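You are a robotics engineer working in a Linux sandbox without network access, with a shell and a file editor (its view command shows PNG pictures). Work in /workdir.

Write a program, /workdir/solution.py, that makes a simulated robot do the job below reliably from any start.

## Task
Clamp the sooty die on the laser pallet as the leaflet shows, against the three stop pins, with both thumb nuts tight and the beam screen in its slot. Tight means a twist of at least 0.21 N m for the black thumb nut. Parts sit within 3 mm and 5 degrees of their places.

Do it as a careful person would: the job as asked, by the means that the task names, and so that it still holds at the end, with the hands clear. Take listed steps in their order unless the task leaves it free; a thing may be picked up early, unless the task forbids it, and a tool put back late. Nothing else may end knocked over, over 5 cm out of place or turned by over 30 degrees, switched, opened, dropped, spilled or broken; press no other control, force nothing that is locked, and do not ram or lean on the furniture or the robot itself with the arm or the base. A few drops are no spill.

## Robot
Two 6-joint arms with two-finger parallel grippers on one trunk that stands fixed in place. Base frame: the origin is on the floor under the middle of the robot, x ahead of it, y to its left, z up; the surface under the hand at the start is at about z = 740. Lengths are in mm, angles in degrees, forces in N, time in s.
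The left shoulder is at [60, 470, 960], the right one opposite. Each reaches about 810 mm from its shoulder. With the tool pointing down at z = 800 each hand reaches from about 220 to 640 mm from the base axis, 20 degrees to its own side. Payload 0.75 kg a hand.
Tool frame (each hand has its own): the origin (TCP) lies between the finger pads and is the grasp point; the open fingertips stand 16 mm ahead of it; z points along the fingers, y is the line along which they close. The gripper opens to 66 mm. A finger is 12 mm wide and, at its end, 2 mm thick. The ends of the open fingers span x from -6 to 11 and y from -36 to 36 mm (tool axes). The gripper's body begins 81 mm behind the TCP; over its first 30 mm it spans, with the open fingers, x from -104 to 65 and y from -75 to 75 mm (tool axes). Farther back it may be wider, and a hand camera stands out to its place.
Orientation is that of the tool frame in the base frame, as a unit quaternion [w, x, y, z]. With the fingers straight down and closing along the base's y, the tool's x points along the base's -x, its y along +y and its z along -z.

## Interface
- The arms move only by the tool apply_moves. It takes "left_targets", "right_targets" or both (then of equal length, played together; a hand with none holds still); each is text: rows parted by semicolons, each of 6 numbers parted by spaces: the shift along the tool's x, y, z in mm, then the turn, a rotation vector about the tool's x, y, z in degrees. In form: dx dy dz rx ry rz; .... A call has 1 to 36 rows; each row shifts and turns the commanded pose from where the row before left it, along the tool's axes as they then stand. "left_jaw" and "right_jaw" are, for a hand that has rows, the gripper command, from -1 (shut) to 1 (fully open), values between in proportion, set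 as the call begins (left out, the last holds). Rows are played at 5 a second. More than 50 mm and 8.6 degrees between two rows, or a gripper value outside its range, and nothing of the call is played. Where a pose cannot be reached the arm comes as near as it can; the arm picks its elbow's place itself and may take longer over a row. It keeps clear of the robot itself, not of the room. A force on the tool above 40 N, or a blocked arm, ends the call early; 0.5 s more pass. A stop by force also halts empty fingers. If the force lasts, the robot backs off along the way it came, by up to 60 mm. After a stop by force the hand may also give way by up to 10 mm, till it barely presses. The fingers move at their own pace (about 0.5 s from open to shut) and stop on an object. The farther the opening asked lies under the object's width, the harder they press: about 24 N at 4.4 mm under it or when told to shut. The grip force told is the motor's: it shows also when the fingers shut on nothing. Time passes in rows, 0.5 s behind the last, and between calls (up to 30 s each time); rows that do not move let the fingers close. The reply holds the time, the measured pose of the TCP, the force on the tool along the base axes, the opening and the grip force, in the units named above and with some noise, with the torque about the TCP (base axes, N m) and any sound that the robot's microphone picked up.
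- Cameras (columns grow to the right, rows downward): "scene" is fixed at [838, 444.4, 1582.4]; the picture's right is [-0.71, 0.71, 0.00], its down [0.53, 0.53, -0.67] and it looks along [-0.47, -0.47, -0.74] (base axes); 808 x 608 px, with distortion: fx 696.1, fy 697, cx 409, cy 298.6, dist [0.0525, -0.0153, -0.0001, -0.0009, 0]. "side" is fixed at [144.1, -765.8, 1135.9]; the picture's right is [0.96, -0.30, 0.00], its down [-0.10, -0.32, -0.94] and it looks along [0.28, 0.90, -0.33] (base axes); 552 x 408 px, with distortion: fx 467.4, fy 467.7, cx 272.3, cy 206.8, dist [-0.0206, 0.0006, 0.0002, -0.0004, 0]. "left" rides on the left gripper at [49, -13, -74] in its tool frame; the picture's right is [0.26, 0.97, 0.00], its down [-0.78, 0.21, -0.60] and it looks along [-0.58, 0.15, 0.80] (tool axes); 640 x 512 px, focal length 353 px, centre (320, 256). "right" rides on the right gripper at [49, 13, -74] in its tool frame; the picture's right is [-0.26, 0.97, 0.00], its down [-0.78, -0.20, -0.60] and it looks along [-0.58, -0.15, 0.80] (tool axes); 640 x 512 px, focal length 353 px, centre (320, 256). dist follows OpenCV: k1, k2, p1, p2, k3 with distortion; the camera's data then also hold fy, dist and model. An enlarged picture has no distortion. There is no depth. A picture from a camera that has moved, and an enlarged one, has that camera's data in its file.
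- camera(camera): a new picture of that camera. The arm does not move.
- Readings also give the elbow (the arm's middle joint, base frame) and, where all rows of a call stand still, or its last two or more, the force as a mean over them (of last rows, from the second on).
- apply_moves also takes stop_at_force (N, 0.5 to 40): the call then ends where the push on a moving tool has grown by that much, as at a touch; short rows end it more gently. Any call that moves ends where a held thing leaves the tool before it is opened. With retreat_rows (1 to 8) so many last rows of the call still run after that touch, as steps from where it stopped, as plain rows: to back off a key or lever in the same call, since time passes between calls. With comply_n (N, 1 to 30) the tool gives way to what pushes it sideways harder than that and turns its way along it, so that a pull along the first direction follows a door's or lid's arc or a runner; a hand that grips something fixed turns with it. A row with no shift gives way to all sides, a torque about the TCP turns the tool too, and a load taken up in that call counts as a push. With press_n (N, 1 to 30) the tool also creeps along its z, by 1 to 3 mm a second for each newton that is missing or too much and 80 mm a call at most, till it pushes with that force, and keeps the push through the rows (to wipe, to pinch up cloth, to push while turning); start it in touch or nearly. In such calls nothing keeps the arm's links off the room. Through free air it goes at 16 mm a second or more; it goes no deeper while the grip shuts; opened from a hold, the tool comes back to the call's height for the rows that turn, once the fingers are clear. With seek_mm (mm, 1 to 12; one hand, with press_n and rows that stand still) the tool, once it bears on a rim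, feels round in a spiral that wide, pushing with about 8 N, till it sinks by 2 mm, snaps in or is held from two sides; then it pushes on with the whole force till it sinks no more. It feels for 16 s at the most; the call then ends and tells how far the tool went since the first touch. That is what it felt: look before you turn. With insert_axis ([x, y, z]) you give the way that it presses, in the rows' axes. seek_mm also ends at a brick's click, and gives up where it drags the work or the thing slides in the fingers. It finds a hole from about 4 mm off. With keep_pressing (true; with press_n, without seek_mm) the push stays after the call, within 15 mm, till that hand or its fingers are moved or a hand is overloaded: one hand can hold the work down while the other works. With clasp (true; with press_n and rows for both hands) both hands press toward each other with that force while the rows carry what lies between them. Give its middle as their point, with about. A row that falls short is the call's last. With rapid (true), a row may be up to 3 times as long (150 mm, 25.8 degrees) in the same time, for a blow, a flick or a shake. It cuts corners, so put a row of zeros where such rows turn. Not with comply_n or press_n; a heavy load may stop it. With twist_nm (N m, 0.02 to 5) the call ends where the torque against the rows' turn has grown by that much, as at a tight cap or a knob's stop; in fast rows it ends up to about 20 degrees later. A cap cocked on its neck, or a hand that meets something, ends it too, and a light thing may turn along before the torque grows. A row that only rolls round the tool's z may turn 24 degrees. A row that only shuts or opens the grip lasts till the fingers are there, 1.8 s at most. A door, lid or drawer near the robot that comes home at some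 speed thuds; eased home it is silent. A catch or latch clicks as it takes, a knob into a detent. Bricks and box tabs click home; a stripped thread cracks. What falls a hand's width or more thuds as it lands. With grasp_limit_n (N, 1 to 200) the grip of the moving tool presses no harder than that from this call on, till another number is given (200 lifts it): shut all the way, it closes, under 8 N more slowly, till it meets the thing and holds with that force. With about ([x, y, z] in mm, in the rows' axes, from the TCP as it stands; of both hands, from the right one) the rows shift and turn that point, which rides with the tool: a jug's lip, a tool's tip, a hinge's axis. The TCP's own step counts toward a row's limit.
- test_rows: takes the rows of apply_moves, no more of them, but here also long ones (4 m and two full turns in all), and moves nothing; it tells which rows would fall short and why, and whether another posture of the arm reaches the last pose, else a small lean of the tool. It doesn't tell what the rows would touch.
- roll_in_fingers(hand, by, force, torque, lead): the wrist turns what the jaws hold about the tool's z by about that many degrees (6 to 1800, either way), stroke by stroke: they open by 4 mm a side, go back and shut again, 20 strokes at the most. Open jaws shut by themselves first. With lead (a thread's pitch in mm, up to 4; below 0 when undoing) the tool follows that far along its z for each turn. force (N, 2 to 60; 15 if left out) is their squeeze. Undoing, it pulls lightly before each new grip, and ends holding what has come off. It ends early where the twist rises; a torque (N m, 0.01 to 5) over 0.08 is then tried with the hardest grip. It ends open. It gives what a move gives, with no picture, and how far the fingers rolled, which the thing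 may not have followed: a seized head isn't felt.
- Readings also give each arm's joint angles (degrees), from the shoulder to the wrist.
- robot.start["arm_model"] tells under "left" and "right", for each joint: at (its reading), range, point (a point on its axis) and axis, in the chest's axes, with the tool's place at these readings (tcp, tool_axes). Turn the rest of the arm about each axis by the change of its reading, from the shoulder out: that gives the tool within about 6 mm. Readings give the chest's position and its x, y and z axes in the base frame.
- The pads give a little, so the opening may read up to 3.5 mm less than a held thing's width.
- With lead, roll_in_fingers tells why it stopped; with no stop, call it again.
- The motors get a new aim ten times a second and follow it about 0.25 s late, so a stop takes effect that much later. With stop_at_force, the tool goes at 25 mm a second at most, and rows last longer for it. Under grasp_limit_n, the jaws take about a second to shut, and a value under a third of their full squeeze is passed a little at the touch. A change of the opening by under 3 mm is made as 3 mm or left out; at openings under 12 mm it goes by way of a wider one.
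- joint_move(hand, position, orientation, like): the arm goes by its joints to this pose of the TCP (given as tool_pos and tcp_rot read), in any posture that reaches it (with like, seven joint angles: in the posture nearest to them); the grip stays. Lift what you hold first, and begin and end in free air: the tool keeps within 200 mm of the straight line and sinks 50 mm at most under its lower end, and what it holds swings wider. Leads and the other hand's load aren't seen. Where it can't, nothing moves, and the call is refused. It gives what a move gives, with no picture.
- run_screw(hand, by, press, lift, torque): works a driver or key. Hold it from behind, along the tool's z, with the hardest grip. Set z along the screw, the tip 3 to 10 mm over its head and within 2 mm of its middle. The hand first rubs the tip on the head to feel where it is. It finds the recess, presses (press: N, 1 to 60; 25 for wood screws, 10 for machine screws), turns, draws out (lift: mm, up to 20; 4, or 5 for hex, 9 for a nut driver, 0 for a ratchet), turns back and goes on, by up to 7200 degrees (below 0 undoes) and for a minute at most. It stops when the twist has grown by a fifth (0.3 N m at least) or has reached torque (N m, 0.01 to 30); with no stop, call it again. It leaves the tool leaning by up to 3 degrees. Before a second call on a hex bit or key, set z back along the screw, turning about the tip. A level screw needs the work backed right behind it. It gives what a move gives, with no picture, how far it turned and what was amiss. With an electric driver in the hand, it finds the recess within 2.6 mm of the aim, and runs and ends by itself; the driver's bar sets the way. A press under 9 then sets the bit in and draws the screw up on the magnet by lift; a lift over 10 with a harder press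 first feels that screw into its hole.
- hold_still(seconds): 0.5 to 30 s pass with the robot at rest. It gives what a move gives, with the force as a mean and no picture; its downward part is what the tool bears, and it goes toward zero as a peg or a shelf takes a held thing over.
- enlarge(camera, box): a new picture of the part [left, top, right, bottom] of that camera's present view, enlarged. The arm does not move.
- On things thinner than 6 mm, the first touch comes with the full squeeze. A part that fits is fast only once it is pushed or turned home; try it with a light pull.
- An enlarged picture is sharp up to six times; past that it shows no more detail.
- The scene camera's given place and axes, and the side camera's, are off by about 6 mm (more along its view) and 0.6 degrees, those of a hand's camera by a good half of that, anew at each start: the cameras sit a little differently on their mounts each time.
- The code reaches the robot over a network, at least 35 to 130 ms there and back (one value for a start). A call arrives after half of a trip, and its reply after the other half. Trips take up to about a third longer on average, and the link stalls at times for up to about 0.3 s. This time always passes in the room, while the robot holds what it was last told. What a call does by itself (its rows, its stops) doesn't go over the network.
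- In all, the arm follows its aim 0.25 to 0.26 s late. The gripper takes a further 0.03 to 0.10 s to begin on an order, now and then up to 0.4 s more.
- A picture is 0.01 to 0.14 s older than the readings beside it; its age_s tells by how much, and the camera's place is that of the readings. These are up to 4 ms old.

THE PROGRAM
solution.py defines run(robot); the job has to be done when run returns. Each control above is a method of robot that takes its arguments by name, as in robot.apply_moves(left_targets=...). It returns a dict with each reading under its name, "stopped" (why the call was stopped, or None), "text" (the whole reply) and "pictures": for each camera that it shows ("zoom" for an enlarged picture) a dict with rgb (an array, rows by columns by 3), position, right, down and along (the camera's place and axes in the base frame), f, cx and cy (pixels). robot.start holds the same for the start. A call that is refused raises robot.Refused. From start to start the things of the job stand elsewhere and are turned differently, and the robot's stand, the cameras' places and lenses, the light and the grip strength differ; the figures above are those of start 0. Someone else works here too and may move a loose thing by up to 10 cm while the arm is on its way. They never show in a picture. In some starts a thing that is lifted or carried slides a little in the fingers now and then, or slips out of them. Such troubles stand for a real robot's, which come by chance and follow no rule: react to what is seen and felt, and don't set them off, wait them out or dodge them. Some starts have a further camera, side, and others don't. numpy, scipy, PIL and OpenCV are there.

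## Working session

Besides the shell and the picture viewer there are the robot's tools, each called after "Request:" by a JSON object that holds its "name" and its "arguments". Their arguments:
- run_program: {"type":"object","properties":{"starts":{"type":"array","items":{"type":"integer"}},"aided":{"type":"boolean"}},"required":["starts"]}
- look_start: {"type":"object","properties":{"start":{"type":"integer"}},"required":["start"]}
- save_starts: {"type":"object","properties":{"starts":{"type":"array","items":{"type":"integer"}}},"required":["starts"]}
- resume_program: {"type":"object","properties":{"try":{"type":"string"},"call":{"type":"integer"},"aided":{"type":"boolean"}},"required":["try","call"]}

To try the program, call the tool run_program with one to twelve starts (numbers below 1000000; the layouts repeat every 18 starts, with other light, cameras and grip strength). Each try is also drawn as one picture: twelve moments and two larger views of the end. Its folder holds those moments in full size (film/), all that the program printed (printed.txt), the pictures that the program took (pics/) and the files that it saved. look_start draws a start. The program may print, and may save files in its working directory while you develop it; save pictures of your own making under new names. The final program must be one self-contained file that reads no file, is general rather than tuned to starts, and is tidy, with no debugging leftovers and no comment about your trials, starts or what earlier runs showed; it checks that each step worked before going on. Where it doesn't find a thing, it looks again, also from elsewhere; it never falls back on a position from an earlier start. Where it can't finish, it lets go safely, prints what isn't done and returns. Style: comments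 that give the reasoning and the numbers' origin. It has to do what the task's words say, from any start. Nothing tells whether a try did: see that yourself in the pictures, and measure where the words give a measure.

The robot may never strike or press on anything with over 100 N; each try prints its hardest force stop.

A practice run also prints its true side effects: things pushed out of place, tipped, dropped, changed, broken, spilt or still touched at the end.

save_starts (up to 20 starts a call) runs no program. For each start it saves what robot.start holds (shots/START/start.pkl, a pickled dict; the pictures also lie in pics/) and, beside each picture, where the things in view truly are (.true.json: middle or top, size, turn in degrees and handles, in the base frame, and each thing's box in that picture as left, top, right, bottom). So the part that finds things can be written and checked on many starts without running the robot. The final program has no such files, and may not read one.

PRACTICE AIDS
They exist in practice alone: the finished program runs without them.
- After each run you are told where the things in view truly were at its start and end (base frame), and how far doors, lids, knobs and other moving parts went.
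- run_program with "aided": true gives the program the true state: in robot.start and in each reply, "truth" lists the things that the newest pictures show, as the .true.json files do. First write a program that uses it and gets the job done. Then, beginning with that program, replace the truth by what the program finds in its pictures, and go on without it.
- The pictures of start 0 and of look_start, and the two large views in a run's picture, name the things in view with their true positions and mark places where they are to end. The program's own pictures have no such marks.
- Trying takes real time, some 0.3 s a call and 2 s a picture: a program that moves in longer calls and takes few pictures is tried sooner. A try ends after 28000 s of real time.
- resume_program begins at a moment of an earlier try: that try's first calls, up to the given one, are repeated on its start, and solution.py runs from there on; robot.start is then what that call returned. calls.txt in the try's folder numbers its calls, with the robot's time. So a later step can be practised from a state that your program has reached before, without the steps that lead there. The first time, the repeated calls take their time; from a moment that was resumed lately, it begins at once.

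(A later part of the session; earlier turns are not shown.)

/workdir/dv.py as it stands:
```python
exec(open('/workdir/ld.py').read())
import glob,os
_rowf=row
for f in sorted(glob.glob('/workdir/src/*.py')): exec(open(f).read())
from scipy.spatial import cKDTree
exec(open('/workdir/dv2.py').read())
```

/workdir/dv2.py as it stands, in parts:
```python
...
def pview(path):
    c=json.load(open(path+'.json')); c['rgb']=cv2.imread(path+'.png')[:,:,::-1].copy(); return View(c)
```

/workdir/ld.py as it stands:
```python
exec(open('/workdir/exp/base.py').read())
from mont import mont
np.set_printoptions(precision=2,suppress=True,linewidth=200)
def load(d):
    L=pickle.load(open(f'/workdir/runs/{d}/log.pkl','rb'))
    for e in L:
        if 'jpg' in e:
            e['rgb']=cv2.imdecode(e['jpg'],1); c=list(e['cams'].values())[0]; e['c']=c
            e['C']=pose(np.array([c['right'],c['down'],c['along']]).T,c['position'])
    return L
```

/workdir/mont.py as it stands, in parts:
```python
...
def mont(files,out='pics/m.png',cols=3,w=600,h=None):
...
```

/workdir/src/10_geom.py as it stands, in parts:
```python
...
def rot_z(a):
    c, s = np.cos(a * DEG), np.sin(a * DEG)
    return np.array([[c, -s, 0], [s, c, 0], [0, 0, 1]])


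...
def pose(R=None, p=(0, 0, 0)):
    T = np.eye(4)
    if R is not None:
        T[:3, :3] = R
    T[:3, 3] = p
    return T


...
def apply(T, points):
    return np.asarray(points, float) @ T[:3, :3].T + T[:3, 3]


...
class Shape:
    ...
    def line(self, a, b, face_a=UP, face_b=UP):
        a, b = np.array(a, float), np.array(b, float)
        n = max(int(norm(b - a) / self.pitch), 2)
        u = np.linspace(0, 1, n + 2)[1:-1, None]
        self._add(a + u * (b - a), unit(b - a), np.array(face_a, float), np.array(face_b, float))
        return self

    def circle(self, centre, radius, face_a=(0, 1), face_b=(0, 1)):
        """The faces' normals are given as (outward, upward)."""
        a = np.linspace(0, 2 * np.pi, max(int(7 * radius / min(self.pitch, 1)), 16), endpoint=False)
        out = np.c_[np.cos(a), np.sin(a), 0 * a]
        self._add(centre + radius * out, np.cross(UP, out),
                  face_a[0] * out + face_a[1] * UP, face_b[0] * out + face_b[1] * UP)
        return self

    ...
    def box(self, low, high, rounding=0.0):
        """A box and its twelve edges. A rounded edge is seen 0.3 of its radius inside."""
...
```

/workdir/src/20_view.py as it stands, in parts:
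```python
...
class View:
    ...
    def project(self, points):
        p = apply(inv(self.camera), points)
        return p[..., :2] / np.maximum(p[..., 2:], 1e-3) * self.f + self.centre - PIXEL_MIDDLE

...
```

```bash
cd /workdir; d=$(ls -d runs/*_start0 | tail -1); grep -v -e settle -e snap -e calibrate $d/printed.txt | cut -c1-420
```

```text
     5 ['stop pin', 'stop pin', 'stop pin', 'sooty die', 'rest bar', 'heel post', 'strap clamp', 'rest bar', 'heel post', 'strap clamp', 'beam screen', 'black thumb nut', 'black thumb nut', 'blue t-shirt']
    22 fingers left 0.99 148 [ 2.09 -0.09 -5.18]
    58 measure before thumb nut 0.73 583 [-0.33  0.21  0.19 -0.42 -0.33  0.  ] [0.02 0.05 0.09 0.18 0.2  2.  ]
    65 pre tool [-146.75  150.      0.86] goal [-147.24  149.92    1.19] F [-1.3  2.5 -1.2] w 47.70
    66 shut tool [-147.29  149.3     1.25] goal [-147.24  149.92    1.19] F [ 0.17 -0.11 -0.33] w 27.30
    71 up tool [-148.22  150.21  111.92] goal [-147.24  149.92  111.19] F [ 2.  -1.8 -0.4] w 27.30
    71 bias [-0.02 -0.5  -0.22  0.04  0.06 -0.07] [0.11 0.98 0.35 0.09 0.15 0.15]
    73 in hand lifted thumb nut 0.60 274 [ 0.52 -0.04  0.74 -0.63  0.03 -0.  ] pos [ 4.33 -0.04 13.32] [0.02 0.05 0.07 0.14 0.17 3.  ] w 27.30
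    86 in hand hover thumb nut 0.60 277 [-0.03 -0.01  0.07  0.12  0.15  0.  ] pos [ 4.35 -0.   13.25] [0.02 0.05 0.07 0.14 0.17 3.  ] w 27.30
   100 down 18.50 [ 0.03  0.87 18.73] [ 2.6 -0.7  1.9]
   101 down 16.50 [-0.43  0.83 16.62] [ 2.5 -2.6  2.3]
   104 down 14.50 [-0.79  0.68 13.84] [-6.   5.5  1.4]
   106 down 12.50 [-0.84  0.45 11.49] [ 3.2 -3.8  2.1]
   109 down 10.50 [-0.87  0.69 10.62] [-5.7  4.3  0.7]
   111 down 8.50 [-0.34 -0.07  8.59] [0.2 1.8 1.7]
   113 down 6.50 [-0.25  0.03  8.49] [-2.7  2.   7. ]
   116 nut down 0.66 287 [ 0.03 70.48 61.48] [ 0.02 -0.01  1.  ] tool [ 3.83 68.65 74.82] F [-2.7  2.   7. ] T [-0.09  0.14 -0.05]
   127 nut open 0.62 352 [ 0.01 70.43 61.53] [0.02 0.   1.  ] tool [ 3.81 68.66 74.91] F [ 0.58 -0.65  0.03] T [-0.04  0.02  0.02]
   170 stroke 0 [-1.25 69.57 59.76] [ 0.16 -0.12 -0.02] [ 4.1 -6.7  2. ] [ 0.16 -0.01  0.01] 28.30 [  45.7    38.43   73.29    1.14   67.06 -135.99]
   175 nut stroke 0.60 338 [ 0.86 69.78 61.87] [-0.02 -0.01  1.  ] tool [-5.85 69.9  75.37] F [ 3.04 -3.59 -0.75] T [-0.12 -0.08  0.03]
   213 stroke 1 [-0.32 69.79 60.57] [ 0.16 -0.   -0.25] [ 6.5 -7.7  4.3] [0.25 0.15 0.04] 28.10 [  45.64   38.41   73.17    1.05   67.12 -135.78]
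   255 stroke 2 [ 0.68 69.81 60.58] [ 0.28 -0.   -0.03] [ 4.  -5.4  4.3] [-0.06 -0.22  0.03] 26.20 [  45.6    38.61   72.81    0.97   67.37 -136.03]
   293 stroke 3 [-0.22 69.97 59.37] [ 0.16 -0.01 -0.13] [ 8.6 -9.1  2.3] [0.34 0.09 0.01] 26.20 [  45.62   38.49   73.27    1.06   66.94 -135.93]
   297 nut stroke 0.59 331 [ 0.76 70.44 58.99] [-0.02 -0.01  1.  ] tool [-4.9  70.65 74.76] F [ 3.33 -3.98 -0.76] T [-0.17 -0.14  0.06]
   326 stroke 4 [-1.24 70.01 58.17] [ 0.28 -0.12 -0.25] [ 6.7 -7.6  2.8] [0.23 0.04 0.03] 26.20 [  45.7    38.56   73.39    1.05   66.91 -135.73]
   358 stroke 5 [-0.34 70.1  57.06] [ 0.28 -0.12 -0.25] [ 1.9 -3.2  0.2] [-0.15 -0.25  0.03] 26.20 [  45.62   38.75   73.26    1.06   66.86 -135.82]
   391 stroke 6 [-1.46 70.12 54.96] [ 0.39 -0.23 -0.24] [ 8.  -9.3  2.6] [0.3  0.09 0.04] 26.20 [  45.71   38.88   73.45    1.06   66.69 -135.73]
   395 nut stroke 0.61 342 [ 0.56 70.4  56.1 ] [-0.02 -0.01  1.  ] tool [-6.15 71.55 70.58] F [ 2.31 -3.06 -0.79] T [0.04 0.1  0.02]
   443 stroke 7 [ 0.06 70.11 55.87] [ 0.39 -0.12 -0.13] [ 4.1 -5.   4.9] [ 0.01 -0.18  0.03] 26.20 [  45.62   38.96   73.12    0.97   66.87 -135.9 ]
   493 stroke 8 [ 0.61 70.47 54.55] [ 0.04  0.11 -1.27] [ 2.9 -3.9  0.4] [-0.25 -0.24  0.3 ] 26.50 [  45.52   38.8    73.7     1.05   66.04 -134.89]
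   514 the left arm was stopped: stopped in row 3 (left hand): the torque grew by the amount asked; the commanded pose is now the measured one t: 971.6 | left_tool_pos: [423.7, 103.2, 841.7] | left_tcp_rot: [-0.01, -0.653, 0.758, -0.007] | left_wrist_force: [4.4, -4.1, 2.2] | left_torque: [0.11, 0.15, -0.29] | left_gripper_width: 26.5 | left_gripper_force: 24.0 | left_joint angles: [44.8, 39.3, 0.0, 72.9, 1.4, 67.1, 
   514 stroke 9 [-0.03 70.54 54.15] [0. 0. 0.] [ 4.4 -4.1  2.2] [ 0.11  0.15 -0.29] 26.50 [ 44.78  39.32  72.81   1.31  67.16 125.77]
   519 held [ 0.   -0.    0.01 -0.   -0.01  0.49] [ 0.06  0.2  -0.24]
   523 opened [ 0.   -0.03  0.08 -0.01 -0.06  1.3 ] [0.06 0.11 0.  ]
   524 resync [ 0.01  0.19  0.25 -0.01 -0.32  0.09]
   526 nut stroke 0.60 339 [-0.16 70.06 53.99] [-0.01  0.02  1.  ] tool [-0.11 75.66 66.64] F [-0.6  0.4  2.3] T [-0.11 -0.07  0.02]
   538 try -1 [ 0.05  0.03 -0.01] [-6.5  6.   0.2] [-0.11 -0.19  0.04] 27.10 24.10 []
   541 try -2 [-0.04 -0.03 -0.46] [ 1.6 -1.8 -0.1] [ 0.15  0.14 -0.1 ] 26.90 24.30 []
   544 try -3 [-0.04 -0.02 -0.52] [-6.4  7.2 -0.4] [-0.18 -0.18 -0.03] 26.70 24.30 []
   547 try -4 [ 0.12 -0.02 -0.41] [-7.3  9.7 -0.1] [-0.14 -0.15 -0.02] 26.70 24.10 []
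   550 try -6 [ 0.12 -0.01  0.37] [ 1.1 -1.1  3.6] [0.26 0.18 0.07] 26.50 24.10 []
   553 try -8 [0.04 0.1  0.83] [ 4.4 -5.1  0.5] [0.22 0.12 0.24] 26.50 24.10 []
   557 try -11 [-0.13  0.15  1.23] [-1.7  0.6  1. ] [0.18 0.07 0.36] 26.50 24.00 []
   560 try -14 [-0.14  0.18  1.78] [-5.9  5.5 -7.9] [-0.18 -0.13  0.49] 26.50 24.30 []
   564 try -18 [-0.08  0.14  1.7 ] [-6.6  4.7  0.4] [0.02 0.01 0.52] 26.50 23.70 []
   567 try -24 [0.03 0.02 1.86] [-4.2  3.6  0.2] [0.1  0.14 0.51] 26.90 24.80 []
   570 try -30 [-0.36  0.3   1.01] [-9.1  7.8  0.4] [-0.08 -0.14  0.32] 27.70 23.90 []
   574 try -38 [-0.1   0.42  0.86] [-10.    8.4   0.1] [-0.2  -0.15  0.27] 28.30 23.80 []
   578 try -46 [-0.13  0.29  0.19] [ 3.7 -4.2  6.2] [0.18 0.28 0.1 ] 28.30 23.30 []
   578 t: 992.3
left_tool_pos: [425.2, 100.2, 840.3]
left_tcp_rot: [-0.009, -0.366, 0.931, -0.01]
left_wrist_force: [3.7, -4.2, 6.2]
left_torque: [0.18, 0.28, 0.1]
left_gripper_width: 28.3
left_gripper_force: 23.3
left_joint angles: [44.8, 40.1, 0.0, 71.7, 1.6, 67.6, 87.0]
left_elbow: [228.9, 301.9, 1151.0
   584 nut end 0.63 354 [-0.48 70.14 54.03] [0.01 0.02 1.  ] tool [ 3.29 73.08 68.14] F [ 3.11 -3.18  1.29] T [0.09 0.15 0.05]
   601 measure before thumb nut 0.73 622 [-0.34  0.16  0.97 -0.07  0.17  0.  ] [0.06 0.04 0.08 0.12 0.12 2.  ]
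   611 pre tool [-101.46   63.65    3.18] goal [-101.08   62.81    4.66] F [ 0.2  0.  -1.8] w 48.30
   614 shut tool [-102.78   63.55    3.49] goal [-101.08   62.81    4.66] F [-0.34  0.56 -0.84] w 28.10
   620 up tool [-102.24   61.77  115.48] goal [-101.08   62.81  114.66] F [ 3.  -3.2 -0.5] w 28.10
   620 bias [ 0.08 -0.5  -0.35  0.17 -0.03 -0.12] [0.13 1.1  0.43 0.17 0.31 0.27]
   623 in hand lifted thumb nut 0.72 284 [-0.65 -0.68  0.22  0.51 -0.25 -0.  ] pos [ 2.13  0.06 15.85] [0.1  0.06 0.07 0.11 0.1  3.  ] w 28.10
   639 in hand hover thumb nut 0.67 263 [-0.01  0.04 -0.05  0.14  0.08 -0.  ] pos [ 2.18  0.08 15.88] [0.11 0.07 0.08 0.11 0.11 3.  ] w 28.10
   656 down 18.50 [-0.92  0.33 18.06] [ 2.  -2.9  1.7]
   658 down 16.50 [-0.25 -0.27 16.86] [-3.8  4.   1. ]
   659 down 14.50 [-0.75  0.3  13.05] [ 2.1 -3.2  2.4]
   663 down 12.50 [ 0.04  0.27 12.28] [-4.6  7.   0.8]
   665 down 10.50 [-1.24 -0.45 10.72] [ 1.3 -3.3  1.3]
   668 down 8.50 [-0.56 -0.24  9.14] [ 0.7 -0.2  1.1]
   671 down 6.50 [-0.14 -0.44  8.27] [-0.7 -1.8  9.7]
   674 nut down 0.70 270 [  0.02 -69.66  61.55] [ 0.01 -0.    1.  ] tool [ -3.48 -67.17  76.74] F [-0.7 -1.8  9.7] T [0.26 0.15 0.09]
   684 nut open 0.59 288 [ -0.85 -69.22  62.29] [ 0.01 -0.01  1.  ] tool [ -3.64 -67.18  77.  ] F [ 0.76 -1.13  0.33] T [ 0.07 -0.01  0.01]
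   707 stroke 0 [ -0.29 -68.27  58.22] [-0.31  0.34 -0.14] [-8.9  9.1  0.4] [ 0.02 -0.19  0.14] 28.30 [ 47.29  55.16  45.42  23.84  67.11 -69.42]
   712 nut stroke 0.68 335 [ -0.68 -69.01  61.28] [ 0.   -0.01  1.  ] tool [  0.86 -66.22  77.91] F [-9.52  9.5  -0.82] T [-0.08 -0.19  0.06]
   740 stroke 1 [ -0.9  -69.6   59.92] [-0.07  0.32  0.22] [-10.9  10.5   0.1] [ 0.02 -0.27  0.1 ] 26.20 [ 47.38  55.5   44.42  23.85  67.89 -69.47]
   762 stroke 2 [ -0.24 -69.23  59.71] [-0.    0.23  0.21] [-11.1  11.6   0.3] [-0.06 -0.28  0.08] 28.30 [ 47.27  55.61  44.28  23.98  67.99 -69.59]
   784 stroke 3 [ -0.51 -69.74  62.41] [-0.13  0.16  0.07] [-13.5  15.1   3. ] [-0.06 -0.15  0.07] 26.20 [ 47.32  55.34  44.29  23.95  68.06 -69.3 ]
   789 nut stroke 0.68 338 [ -0.46 -69.39  59.97] [-0.   -0.01  1.  ] tool [  1.66 -67.9   77.3 ] F [-3.09  3.48  1.85] T [-0.03  0.09  0.02]
   814 stroke 4 [ -0.41 -69.32  59.21] [-0.11  0.31  0.07] [-11.8  11.7   0.6] [-0.05 -0.26  0.06] 28.30 [ 47.33  55.54  44.48  23.86  67.78 -69.4 ]
   837 stroke 5 [  0.04 -68.46  58.22] [0.25 0.38 0.47] [-11.4  12.3  -0.2] [-0.1  -0.28  0.09] 26.20 [ 47.2   55.91  43.94  23.94  68.35 -69.9 ]
   865 stroke 6 [ -0.51 -70.24  60.71] [-0.28  0.01  0.21] [-11.6  11.2   0.7] [-0.09 -0.18  0.06] 28.10 [ 47.34  55.32  44.72  24.1   67.48 -69.62]
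   870 nut stroke 0.71 349 [ -0.25 -69.53  58.58] [ 0.   -0.01  1.  ] tool [  0.96 -66.92  74.66] F [-10.19  10.41   0.35] T [ 0.02 -0.13  0.1 ]
   895 stroke 7 [ -0.25 -68.89  58.22] [-0.08  0.16  0.24] [-11.   12.1   1.7] [ 0.08 -0.17  0.08] 26.20 [ 47.24  55.48  44.84  24.09  67.5  -69.84]
   925 stroke 8 [ -0.32 -69.49  57.32] [0.08 0.38 0.45] [-9.4  9.4 -0.3] [-0.16 -0.2   0.07] 28.30 [ 47.32  55.94  44.05  23.87  68.01 -69.78]
   961 stroke 9 [  0.41 -67.37  54.73] [0.02 0.63 0.37] [-10.5  11.6   0.4] [-0.06 -0.37  0.08] 26.20 [ 47.21  55.78  44.78  23.7   67.56 -69.95]
   965 nut stroke 0.69 337 [ -0.29 -69.71  57.52] [ 0.   -0.01  1.  ] tool [  0.68 -66.25  71.54] F [-6.94  7.13  0.59] T [ 0.1   0.08 -0.05]
   994 stroke 10 [  0.04 -68.71  56.82] [-0.08  0.15  0.24] [-10.8  10.9   1.3] [-0.09 -0.28  0.08] 28.30 [ 47.2   55.58  44.91  24.12  67.36 -69.95]
  1026 stroke 11 [  0.68 -66.59  50.04] [ 0.23  0.59 -0.18] [-8.3  8.5  0. ] [-0.05 -0.3   0.14] 26.50 [ 47.09  56.17  44.95  23.92  67.28 -69.79]
  1054 stroke 12 [  0.22 -68.    54.73] [-0.23  0.06 -0.04] [-9.4  9.9  1. ] [-0.01 -0.14  0.09] 28.10 [ 47.14  55.37  45.75  24.26  66.63 -70.01]
  1060 nut stroke 0.69 335 [ -0.2  -69.57  56.32] [ 0.   -0.01  1.  ] tool [  1.61 -65.37  70.92] F [-9.56 10.38  0.09] T [-0.18 -0.11  0.1 ]
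  1088 stroke 13 [  0.23 -68.27  52.23] [0.04 0.37 0.22] [-8.5  8.9  0.1] [-0.07 -0.37  0.12] 26.20 [ 47.2   56.02  44.88  24.01  67.17 -70.04]
  1121 stroke 14 [  0.22 -68.1   54.23] [0.05 0.22 0.38] [-7.6  7.8 -0.9] [-0.06 -0.2   0.15] 28.10 [ 47.15  55.8   44.97  24.16  67.27 -70.26]
  1154 stroke 15 [ -0.03 -68.69  52.33] [-0.12  0.39  0.25] [-7.7  7.6 -0.2] [ 0.   -0.28  0.14] 26.20 [ 47.28  55.9   45.1   23.93  66.92 -70.  ]
  1159 nut stroke 0.62 303 [ -0.24 -69.59  55.4 ] [ 0.   -0.01  1.  ] tool [  0.57 -66.44  68.84] F [-4.49  3.86  0.04] T [-0.06 -0.15  0.07]
  1188 stroke 16 [ -0.23 -69.35  55.42] [-0.27  0.17  0.12] [-9.1  8.8  1.9] [-0.07 -0.15  0.1 ] 28.30 [ 47.3   55.56  45.22  24.06  66.88 -69.83]
  1218 stroke 17 [ -0.31 -69.01  54.13] [-0.11 -0.03  0.2 ] [-8.   8.5  0.4] [ 0.03 -0.2   0.06] 26.20 [ 47.2   55.62  45.41  24.38  66.77 -70.2 ]
  1249 stroke 18 [  0.2  -67.56  50.14] [-0.11  0.28 -0.06] [-8.7  8.4 -0.5] [-0.06 -0.29  0.13] 28.30 [ 47.15  55.77  45.8   24.15  66.4  -70.1 ]
  1254 nut stroke 0.59 290 [ -0.26 -69.38  53.95] [-0.   -0.01  1.  ] tool [  0.93 -65.37  69.03] F [-9.42  9.68 -0.1 ] T [-0.11 -0.17  0.11]
  1285 the left arm was stopped: stopped in row 7 (left hand): the torque grew by the amount asked; the commanded pose is now the measured one t: 1300.2 | left_tool_pos: [420.2, -36.4, 841.4] | left_tcp_rot: [0.198, 0.412, 0.884, -0.094] | left_wrist_force: [-3.5, 4.6, 0.3] | left_torque: [-0.25, -0.04, -0.23] | left_gripper_width: 26.5 | left_gripper_force: 23.9 | left_joint angles: [55.3, 45.4, 0.0, 65.3, -3.0, 44.
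  1285 stroke 19 [ -1.92 -68.46  52.64] [0. 0. 0.] [-3.5  4.6  0.3] [-0.25 -0.04 -0.23] 26.50 [55.24 45.47 65.23 -2.99 44.09  6.95]
  1290 held [ 0.06 -0.07  0.17 -0.21 -0.18  0.45] [-0.17 -0.17 -0.08]
  1293 opened [ 0.09 -0.05  0.07 -0.66 -0.17  1.89] [ 0.15  0.17 -0.01]
  1295 resync [ 0.01  0.33  0.03 -0.14  0.11 -0.01]
  1298 nut stroke 0.65 321 [ -0.37 -69.62  54.1 ] [ 0.01 -0.    1.  ] tool [ -3.03 -64.8   65.21] F [-0.2 -0.9  5.3] T [ 0.13 -0.01  0.03]
  1315 try -1 [ 0.1  -0.08  0.1 ] [  6.8 -15.7  -0.4] [0.11 0.01 0.11] 26.50 23.50 []
  1319 try -2 [-0.16  0.06  0.19] [  8.1 -15.2  -0.5] [0.16 0.08 0.14] 26.50 24.20 []
  1323 try -3 [-0.35 -0.14  0.43] [  7.4 -14.6   0.3] [0.13 0.1  0.19] 26.50 24.60 []
  1327 try -4 [-0.37  0.22  0.58] [  7.5 -15.2  -0.8] [0.04 0.01 0.27] 26.50 23.90 []
  1331 try -6 [-0.41  0.01  1.14] [  8.7 -15.9  -0.7] [0.12 0.08 0.4 ] 26.50 23.90 []
  1336 try -8 [-0.51  0.28  1.08] [  8.4 -15.2  -0.5] [0.2  0.09 0.41] 26.50 23.60 []
  1339 try -11 [-0.25  0.54  1.52] [  6.3 -14.7  -0.7] [ 0.09 -0.02  0.47] 26.50 24.30 []
  1343 try -14 [-0.46  0.35  1.71] [  5.4 -11.7   0.3] [0.2  0.03 0.52] 26.50 23.70 []
  1347 try -18 [-0.63  0.4   1.82] [  7.1 -14.2  -1.2] [ 0.14 -0.04  0.55] 26.50 24.20 []
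  1350 try -24 [-0.4   0.32  1.46] [  5.9 -13.    0. ] [0.15 0.01 0.43] 27.30 24.40 []
  1354 try -30 [-0.26  0.05  1.13] [  5.6 -11.6  -1.3] [0.11 0.08 0.38] 27.90 24.20 []
  1358 try -38 [-0.13  0.13  0.82] [  5.6 -11.3  -0.1] [0.11 0.12 0.22] 28.30 24.30 []
  1361 try -46 [0.33 0.14 0.23] [  5.8 -10.5  -0.4] [0.18 0.09 0.13] 28.10 23.70 []
  1361 t: 1318.8
left_tool_pos: [421.0, -38.1, 843.9]
left_tcp_rot: [0.202, 0.381, 0.898, -0.087]
left_wrist_force: [5.8, -10.5, -0.4]
left_torque: [0.18, 0.09, 0.13]
left_gripper_width: 28.1
left_gripper_force: 23.7
left_joint angles: [55.9, 45.8, 0.0, 64.1, -5.7, 45.1, 13.0]
left_elbow: [204.0, 257.9, 11
  1368 nut end 0.55 275 [ -0.71 -69.37  54.48] [ 0.01 -0.01  1.  ] tool [ -1.86 -67.03  70.47] F [  5.8  -10.03  -1.4 ] T [0.15 0.1  0.03]
```

```bash
cd /workdir; grep -A22 "in hand hover die" runs/009_start0/printed.txt | grep settle | cut -c1-120;  grep -A12 "in hand hover strap" runs/009_start0/printed.txt | grep settle | head -4| cut -c1-120; grep leaflet all_truth.txt | tr '\n' ';'; cat > t15.py <<'E'
exec(open('/workdir/dv.py').read())
ims=[]
for s in (1,3,4,10,12,17):
  for cam in ('side','scene'):
    p=f'shots/{s}/pics/000_{cam}'
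    if not os.path.exists(p+'.json'): continue
    tr=json.load(open(p+'.true.json')); tr=tr if isinstance(tr,list) else tr['things']
    lf=[t for t in tr if 'leaflet' in t['name']]
    if not lf: continue
    v=pview(p); t=lf[0]; T=pose(rot_z(t['yaw']+90),np.r_[t['centre'][:2],740])
    sh=Shape(4).box((-96.5,-210,0),(96.5,210,265)); sh.solids=[]; sh.line((-90,-210,3),(20,-210,265)).line((-90,210,3),(20,210,265)); sh.edges[:,2]=(-1,0,0); sh.edges[:,3]=(1,0,0)
    im=v.rgb[:,:,::-1].copy()
    for u in v.project(apply(T,sh.edges[:,0])): cv2.circle(im,tuple(np.rint(u).astype(int).tolist()),1,(255,0,255),-1)
    ims.append(im)
mont(ims[:6],cols=3,w=600,h=450)
E
python t15.py
```

```text
   505 settle right [-1.58 -0.5   5.44] 0.46 [-0.14  0.76 -0.35  0.29 -0.4   0.05]
   509 settle right [-0.16 -0.38 -2.97] 0.17 [-0.04 -0.18 -0.2   0.13  0.34 -0.07]
   513 settle right [-0.5  -0.52 -1.58] 0.37 [-0.04 -0.21  0.17  0.18 -0.26  0.02]
   516 settle right [-0.35 -0.64 -3.57] 0.36 [-0.07 -0.28 -0.09  0.25  0.19  0.06]
   519 settle right [-0.09  0.91  0.22] 0.27 [-0.02 -0.21  0.46 -0.08 -0.32  0.2 ]
   865 settle right [-1.11  1.57  7.4 ] 0.12 [-0.19  0.47  0.65  0.15 -1.1  -0.58]
   868 settle right [-1.15  0.51 -0.37] 0.21 [-0.1   0.03 -0.13 -0.08  0.08  0.16]
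   871 settle right [0.51 0.75 1.35] 0.12 [ 0.01 -0.02  0.28 -0.05 -0.17  0.02]
   874 settle right [0.63 0.67 0.97] 0.22 [ 0.02  0.03  0.1  -0.09  0.07  0.09]
    pallet leaflet [710, 108, 873] -92.0 0 [740.0, 1005.0];    pallet leaflet [694, -20, 873] -99.0 0 [740.0, 1005.0];    pallet leaflet [672, -31, 873] -81.0 0 [740.0, 1005.0];    pallet leaflet [703, 137, 873] -86.0 0 [740.0, 1005.0];    pallet leaflet [660, 27, 873] -88.0 0 [740.0, 1005.0];    pallet leaflet [659, 43, 873] -79.0 0 [740.0, 1005.0];    pallet leaflet [706, 27, 873] -75.0 0 [740.0, 1005.0];    pallet leaflet [706, 150, 873] -96.0 0 [740.0, 1005.0];    pallet leaflet [743, 113, 873] -102.0 0 [740.0, 1005.0];    pallet leaflet [651, -157, 873] -88.0 0 [740.0, 1005.0];
```

View /workdir/pics/m.png

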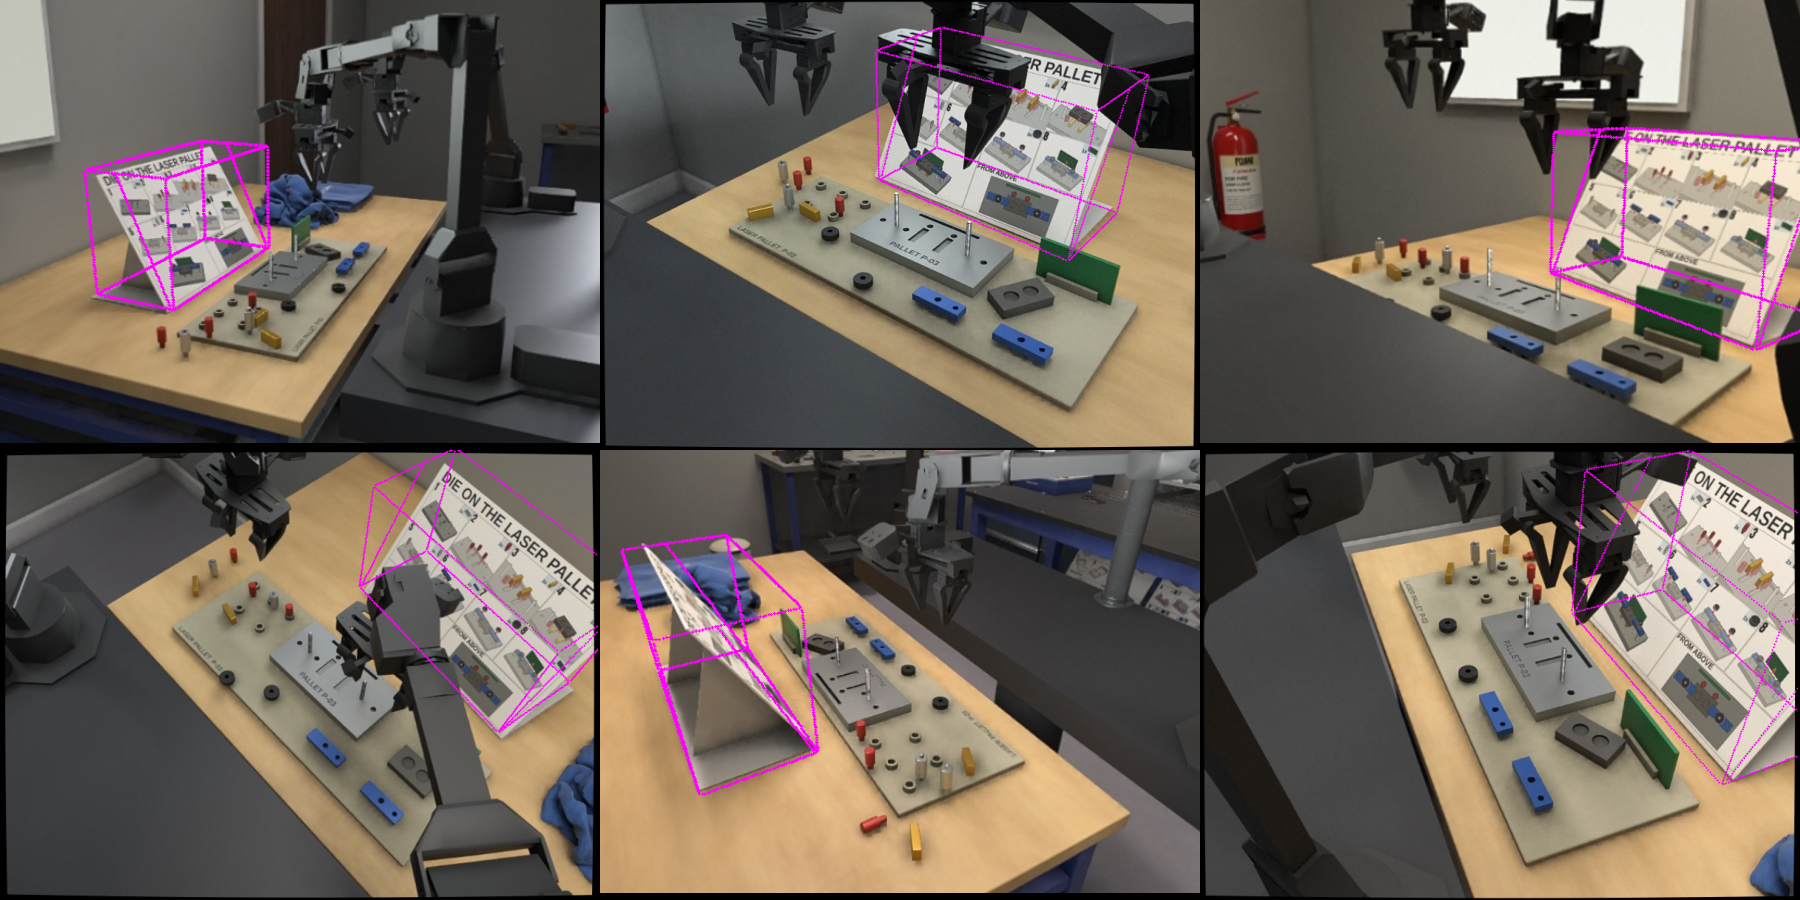

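```bash
cd /workdir; grep -E "rest bar|stop pin|heel post|thumb nut" all_truth.txt | awk '$(NF-2)!=0' | sort | uniq | head -20; python - <<'E'
import pickle,numpy as np
for s in range(18):
    d=pickle.load(open(f'/workdir/shots/{s}/start.pkl','rb')); print(s,d['chest position'],d['chest axes'][0],d['left_tool_pos'],d['right_tool_pos'],d['left_joint angles'][1:])
E
```

```text
    black thumb nut [281, 80, 747] 73.0 180 [740.0, 755.0]
    black thumb nut [298, 128, 753] -95.0 90 [734.0, 773.0]
    black thumb nut [301, -16, 753] -93.0 90 [734.0, 773.0]
    heel post [538, 293, 749] 96.0 90 [738.0, 759.0]
    rest bar [355, 327, 746] 9.0 90 [740.0, 752.0]
    rest bar [360, 459, 759] 162.0 27 [739.0, 779.0]
    rest bar [400, 428, 750] -128.0 180 [740.0, 761.0]
    rest bar [436, 364, 758] -27.0 22 [739.0, 776.0]
    stop pin [535, 244, 748] -89.0 90 [737.0, 759.0]
    stop pin [574, 217, 748] -90.0 90 [738.0, 757.0]
    stop pin [581, 343, 748] -93.0 90 [737.0, 759.0]
    stop pin [582, 257, 748] -91.0 90 [737.0, 759.0]
    stop pin [639, 259, 748] 86.0 90 [738.0, 757.0]
0 [-0.1, -0.0, 959.8] [1.0, 0.0004, 0.0] [328.5, 133.0, 1018.8] [317.5, -156.7, 1072.7] [14.7, 0.0, 78.4, 0.0, 87.6, 51.4]
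1 [-0.2, -0.0, 959.9] [1.0, 0.0, 0.0] [344.3, 237.5, 1020.8] [283.1, -63.7, 1061.9] [2.4, 0.0, 94.7, 0.0, 83.6, 39.2]
2 [0.1, -0.1, 959.9] [1.0, 0.0, 0.0] [342.2, 91.2, 1033.7] [317.2, -158.0, 1076.6] [23.9, 0.0, 61.6, 0.0, 95.3, 53.2]
3 [0.1, 0.1, 960.1] [1.0, 0.0004, 0.0] [354.0, 223.3, 1063.0] [348.6, -61.3, 994.6] [5.2, 0.0, 83.0, 0.1, 92.4, 39.9]
4 [-0.1, -0.1, 959.9] [1.0, 0.0004, 0.0] [354.8, 222.5, 1028.9] [275.0, -91.9, 1066.5] [5.6, 0.0, 89.0, 0.0, 86.1, 40.0]
5 [0.0, 0.2, 959.8] [1.0, 0.0, 0.0] [450.8, 290.5, 1008.7] [347.3, -64.4, 966.8] [14.8, 0.0, 80.3, 0.0, 85.7, 24.6]
6 [-0.0, -0.0, 959.9] [1.0, 0.0, 0.0] [327.5, 135.2, 1029.1] [340.7, -97.1, 1003.2] [14.2, 0.0, 77.3, 0.1, 89.3, 51.3]
7 [-0.1, 0.0, 960.0] [1.0, 0.0, 0.0] [332.6, 122.6, 1042.5] [268.8, -108.6, 1077.6] [17.0, 0.0, 70.6, 0.0, 93.2, 51.8]
8 [0.0, 0.1, 959.8] [1.0, 0.0, 0.0] [458.1, 303.8, 991.0] [351.8, -37.3, 992.5] [15.4, 0.0, 82.8, 0.1, 82.5, 22.5]
9 [0.0, 0.1, 960.1] [1.0, 0.0, 0.0] [339.2, 102.6, 1043.0] [355.0, -221.6, 1073.0] [21.4, 0.0, 63.8, 0.0, 95.5, 52.7]
10 [-0.1, 0.0, 960.2] [1.0, 0.0004, 0.0] [324.0, 143.0, 1013.1] [338.0, -104.4, 1022.9] [12.7, 0.0, 82.4, 0.0, 85.7, 51.0]
11 [-0.1, -0.1, 959.9] [1.0, 0.0, 0.0] [342.1, 92.0, 1004.1] [391.8, -251.1, 1012.5] [23.5, 0.0, 68.0, 0.0, 89.2, 53.2]
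12 [0.2, -0.1, 960.0] [1.0, 0.0, 0.0] [329.2, 130.9, 1031.3] [268.3, -110.2, 1062.4] [15.0, 0.0, 75.7, 0.0, 90.0, 51.5]
13 [0.1, -0.2, 960.1] [1.0, 0.0, 0.0] [372.0, 190.7, 1019.2] [335.4, -114.2, 1006.4] [12.3, 0.0, 81.8, 0.1, 86.6, 41.7]
14 [-0.0, 0.1, 960.1] [1.0, 0.0004, 0.0] [384.8, 326.4, 992.0] [353.3, -11.8, 965.7] [1.0, 0.0, 101.9, 0.1, 77.6, 23.7]
15 [-0.0, 0.1, 959.8] [1.0, 0.0, 0.0] [262.4, 124.5, 1093.7] [392.8, -142.0, 968.0] [9.2, 0.0, 71.8, 0.0, 99.7, 59.5]
16 [0.0, 0.0, 960.0] [1.0, 0.0, 0.0] [409.0, 265.9, 1000.0] [341.0, -94.3, 1035.7] [9.9, 0.0, 88.9, 0.0, 81.9, 30.2]
17 [0.1, 0.1, 960.1] [1.0, 0.0, 0.0] [344.8, 78.6, 966.7] [347.7, -292.1, 1039.1] [27.0, 0.0, 69.5, 0.0, 84.4, 53.8]
```

```bash
cd /workdir; cat > t16.py <<'E'
exec(open('/workdir/dv.py').read())
V=pickle.load(open('views.pkl','rb')); ims=[]
for tag,hand,v,th in V:
    if v.f<400 and len(ims)<6 and np.random.rand()<.3:
        im=v.rgb[:,:,::-1].copy()
        for shape,T in v.fingers:
            for so in shape.solids:
                p=apply(T,so.corners); p=p[:,:2]/np.maximum(p[:,2:],1)*v.f+v.centre
                cv2.polylines(im,[cv2.convexHull(np.clip(p,-3000,3000).astype(np.int32))],True,(255,0,255),1)
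        ims.append(im)
print(len(V),len(ims)); mont(ims,cols=3,w=520)
E
python t16.py
```

```text
Traceback (most recent call last):
  File "/workdir/t16.py", line 3, in <module>
    for tag,hand,v,th in V:
        ^^^^^^^^^^^^^
ValueError: too many values to unpack (expected 4)
```

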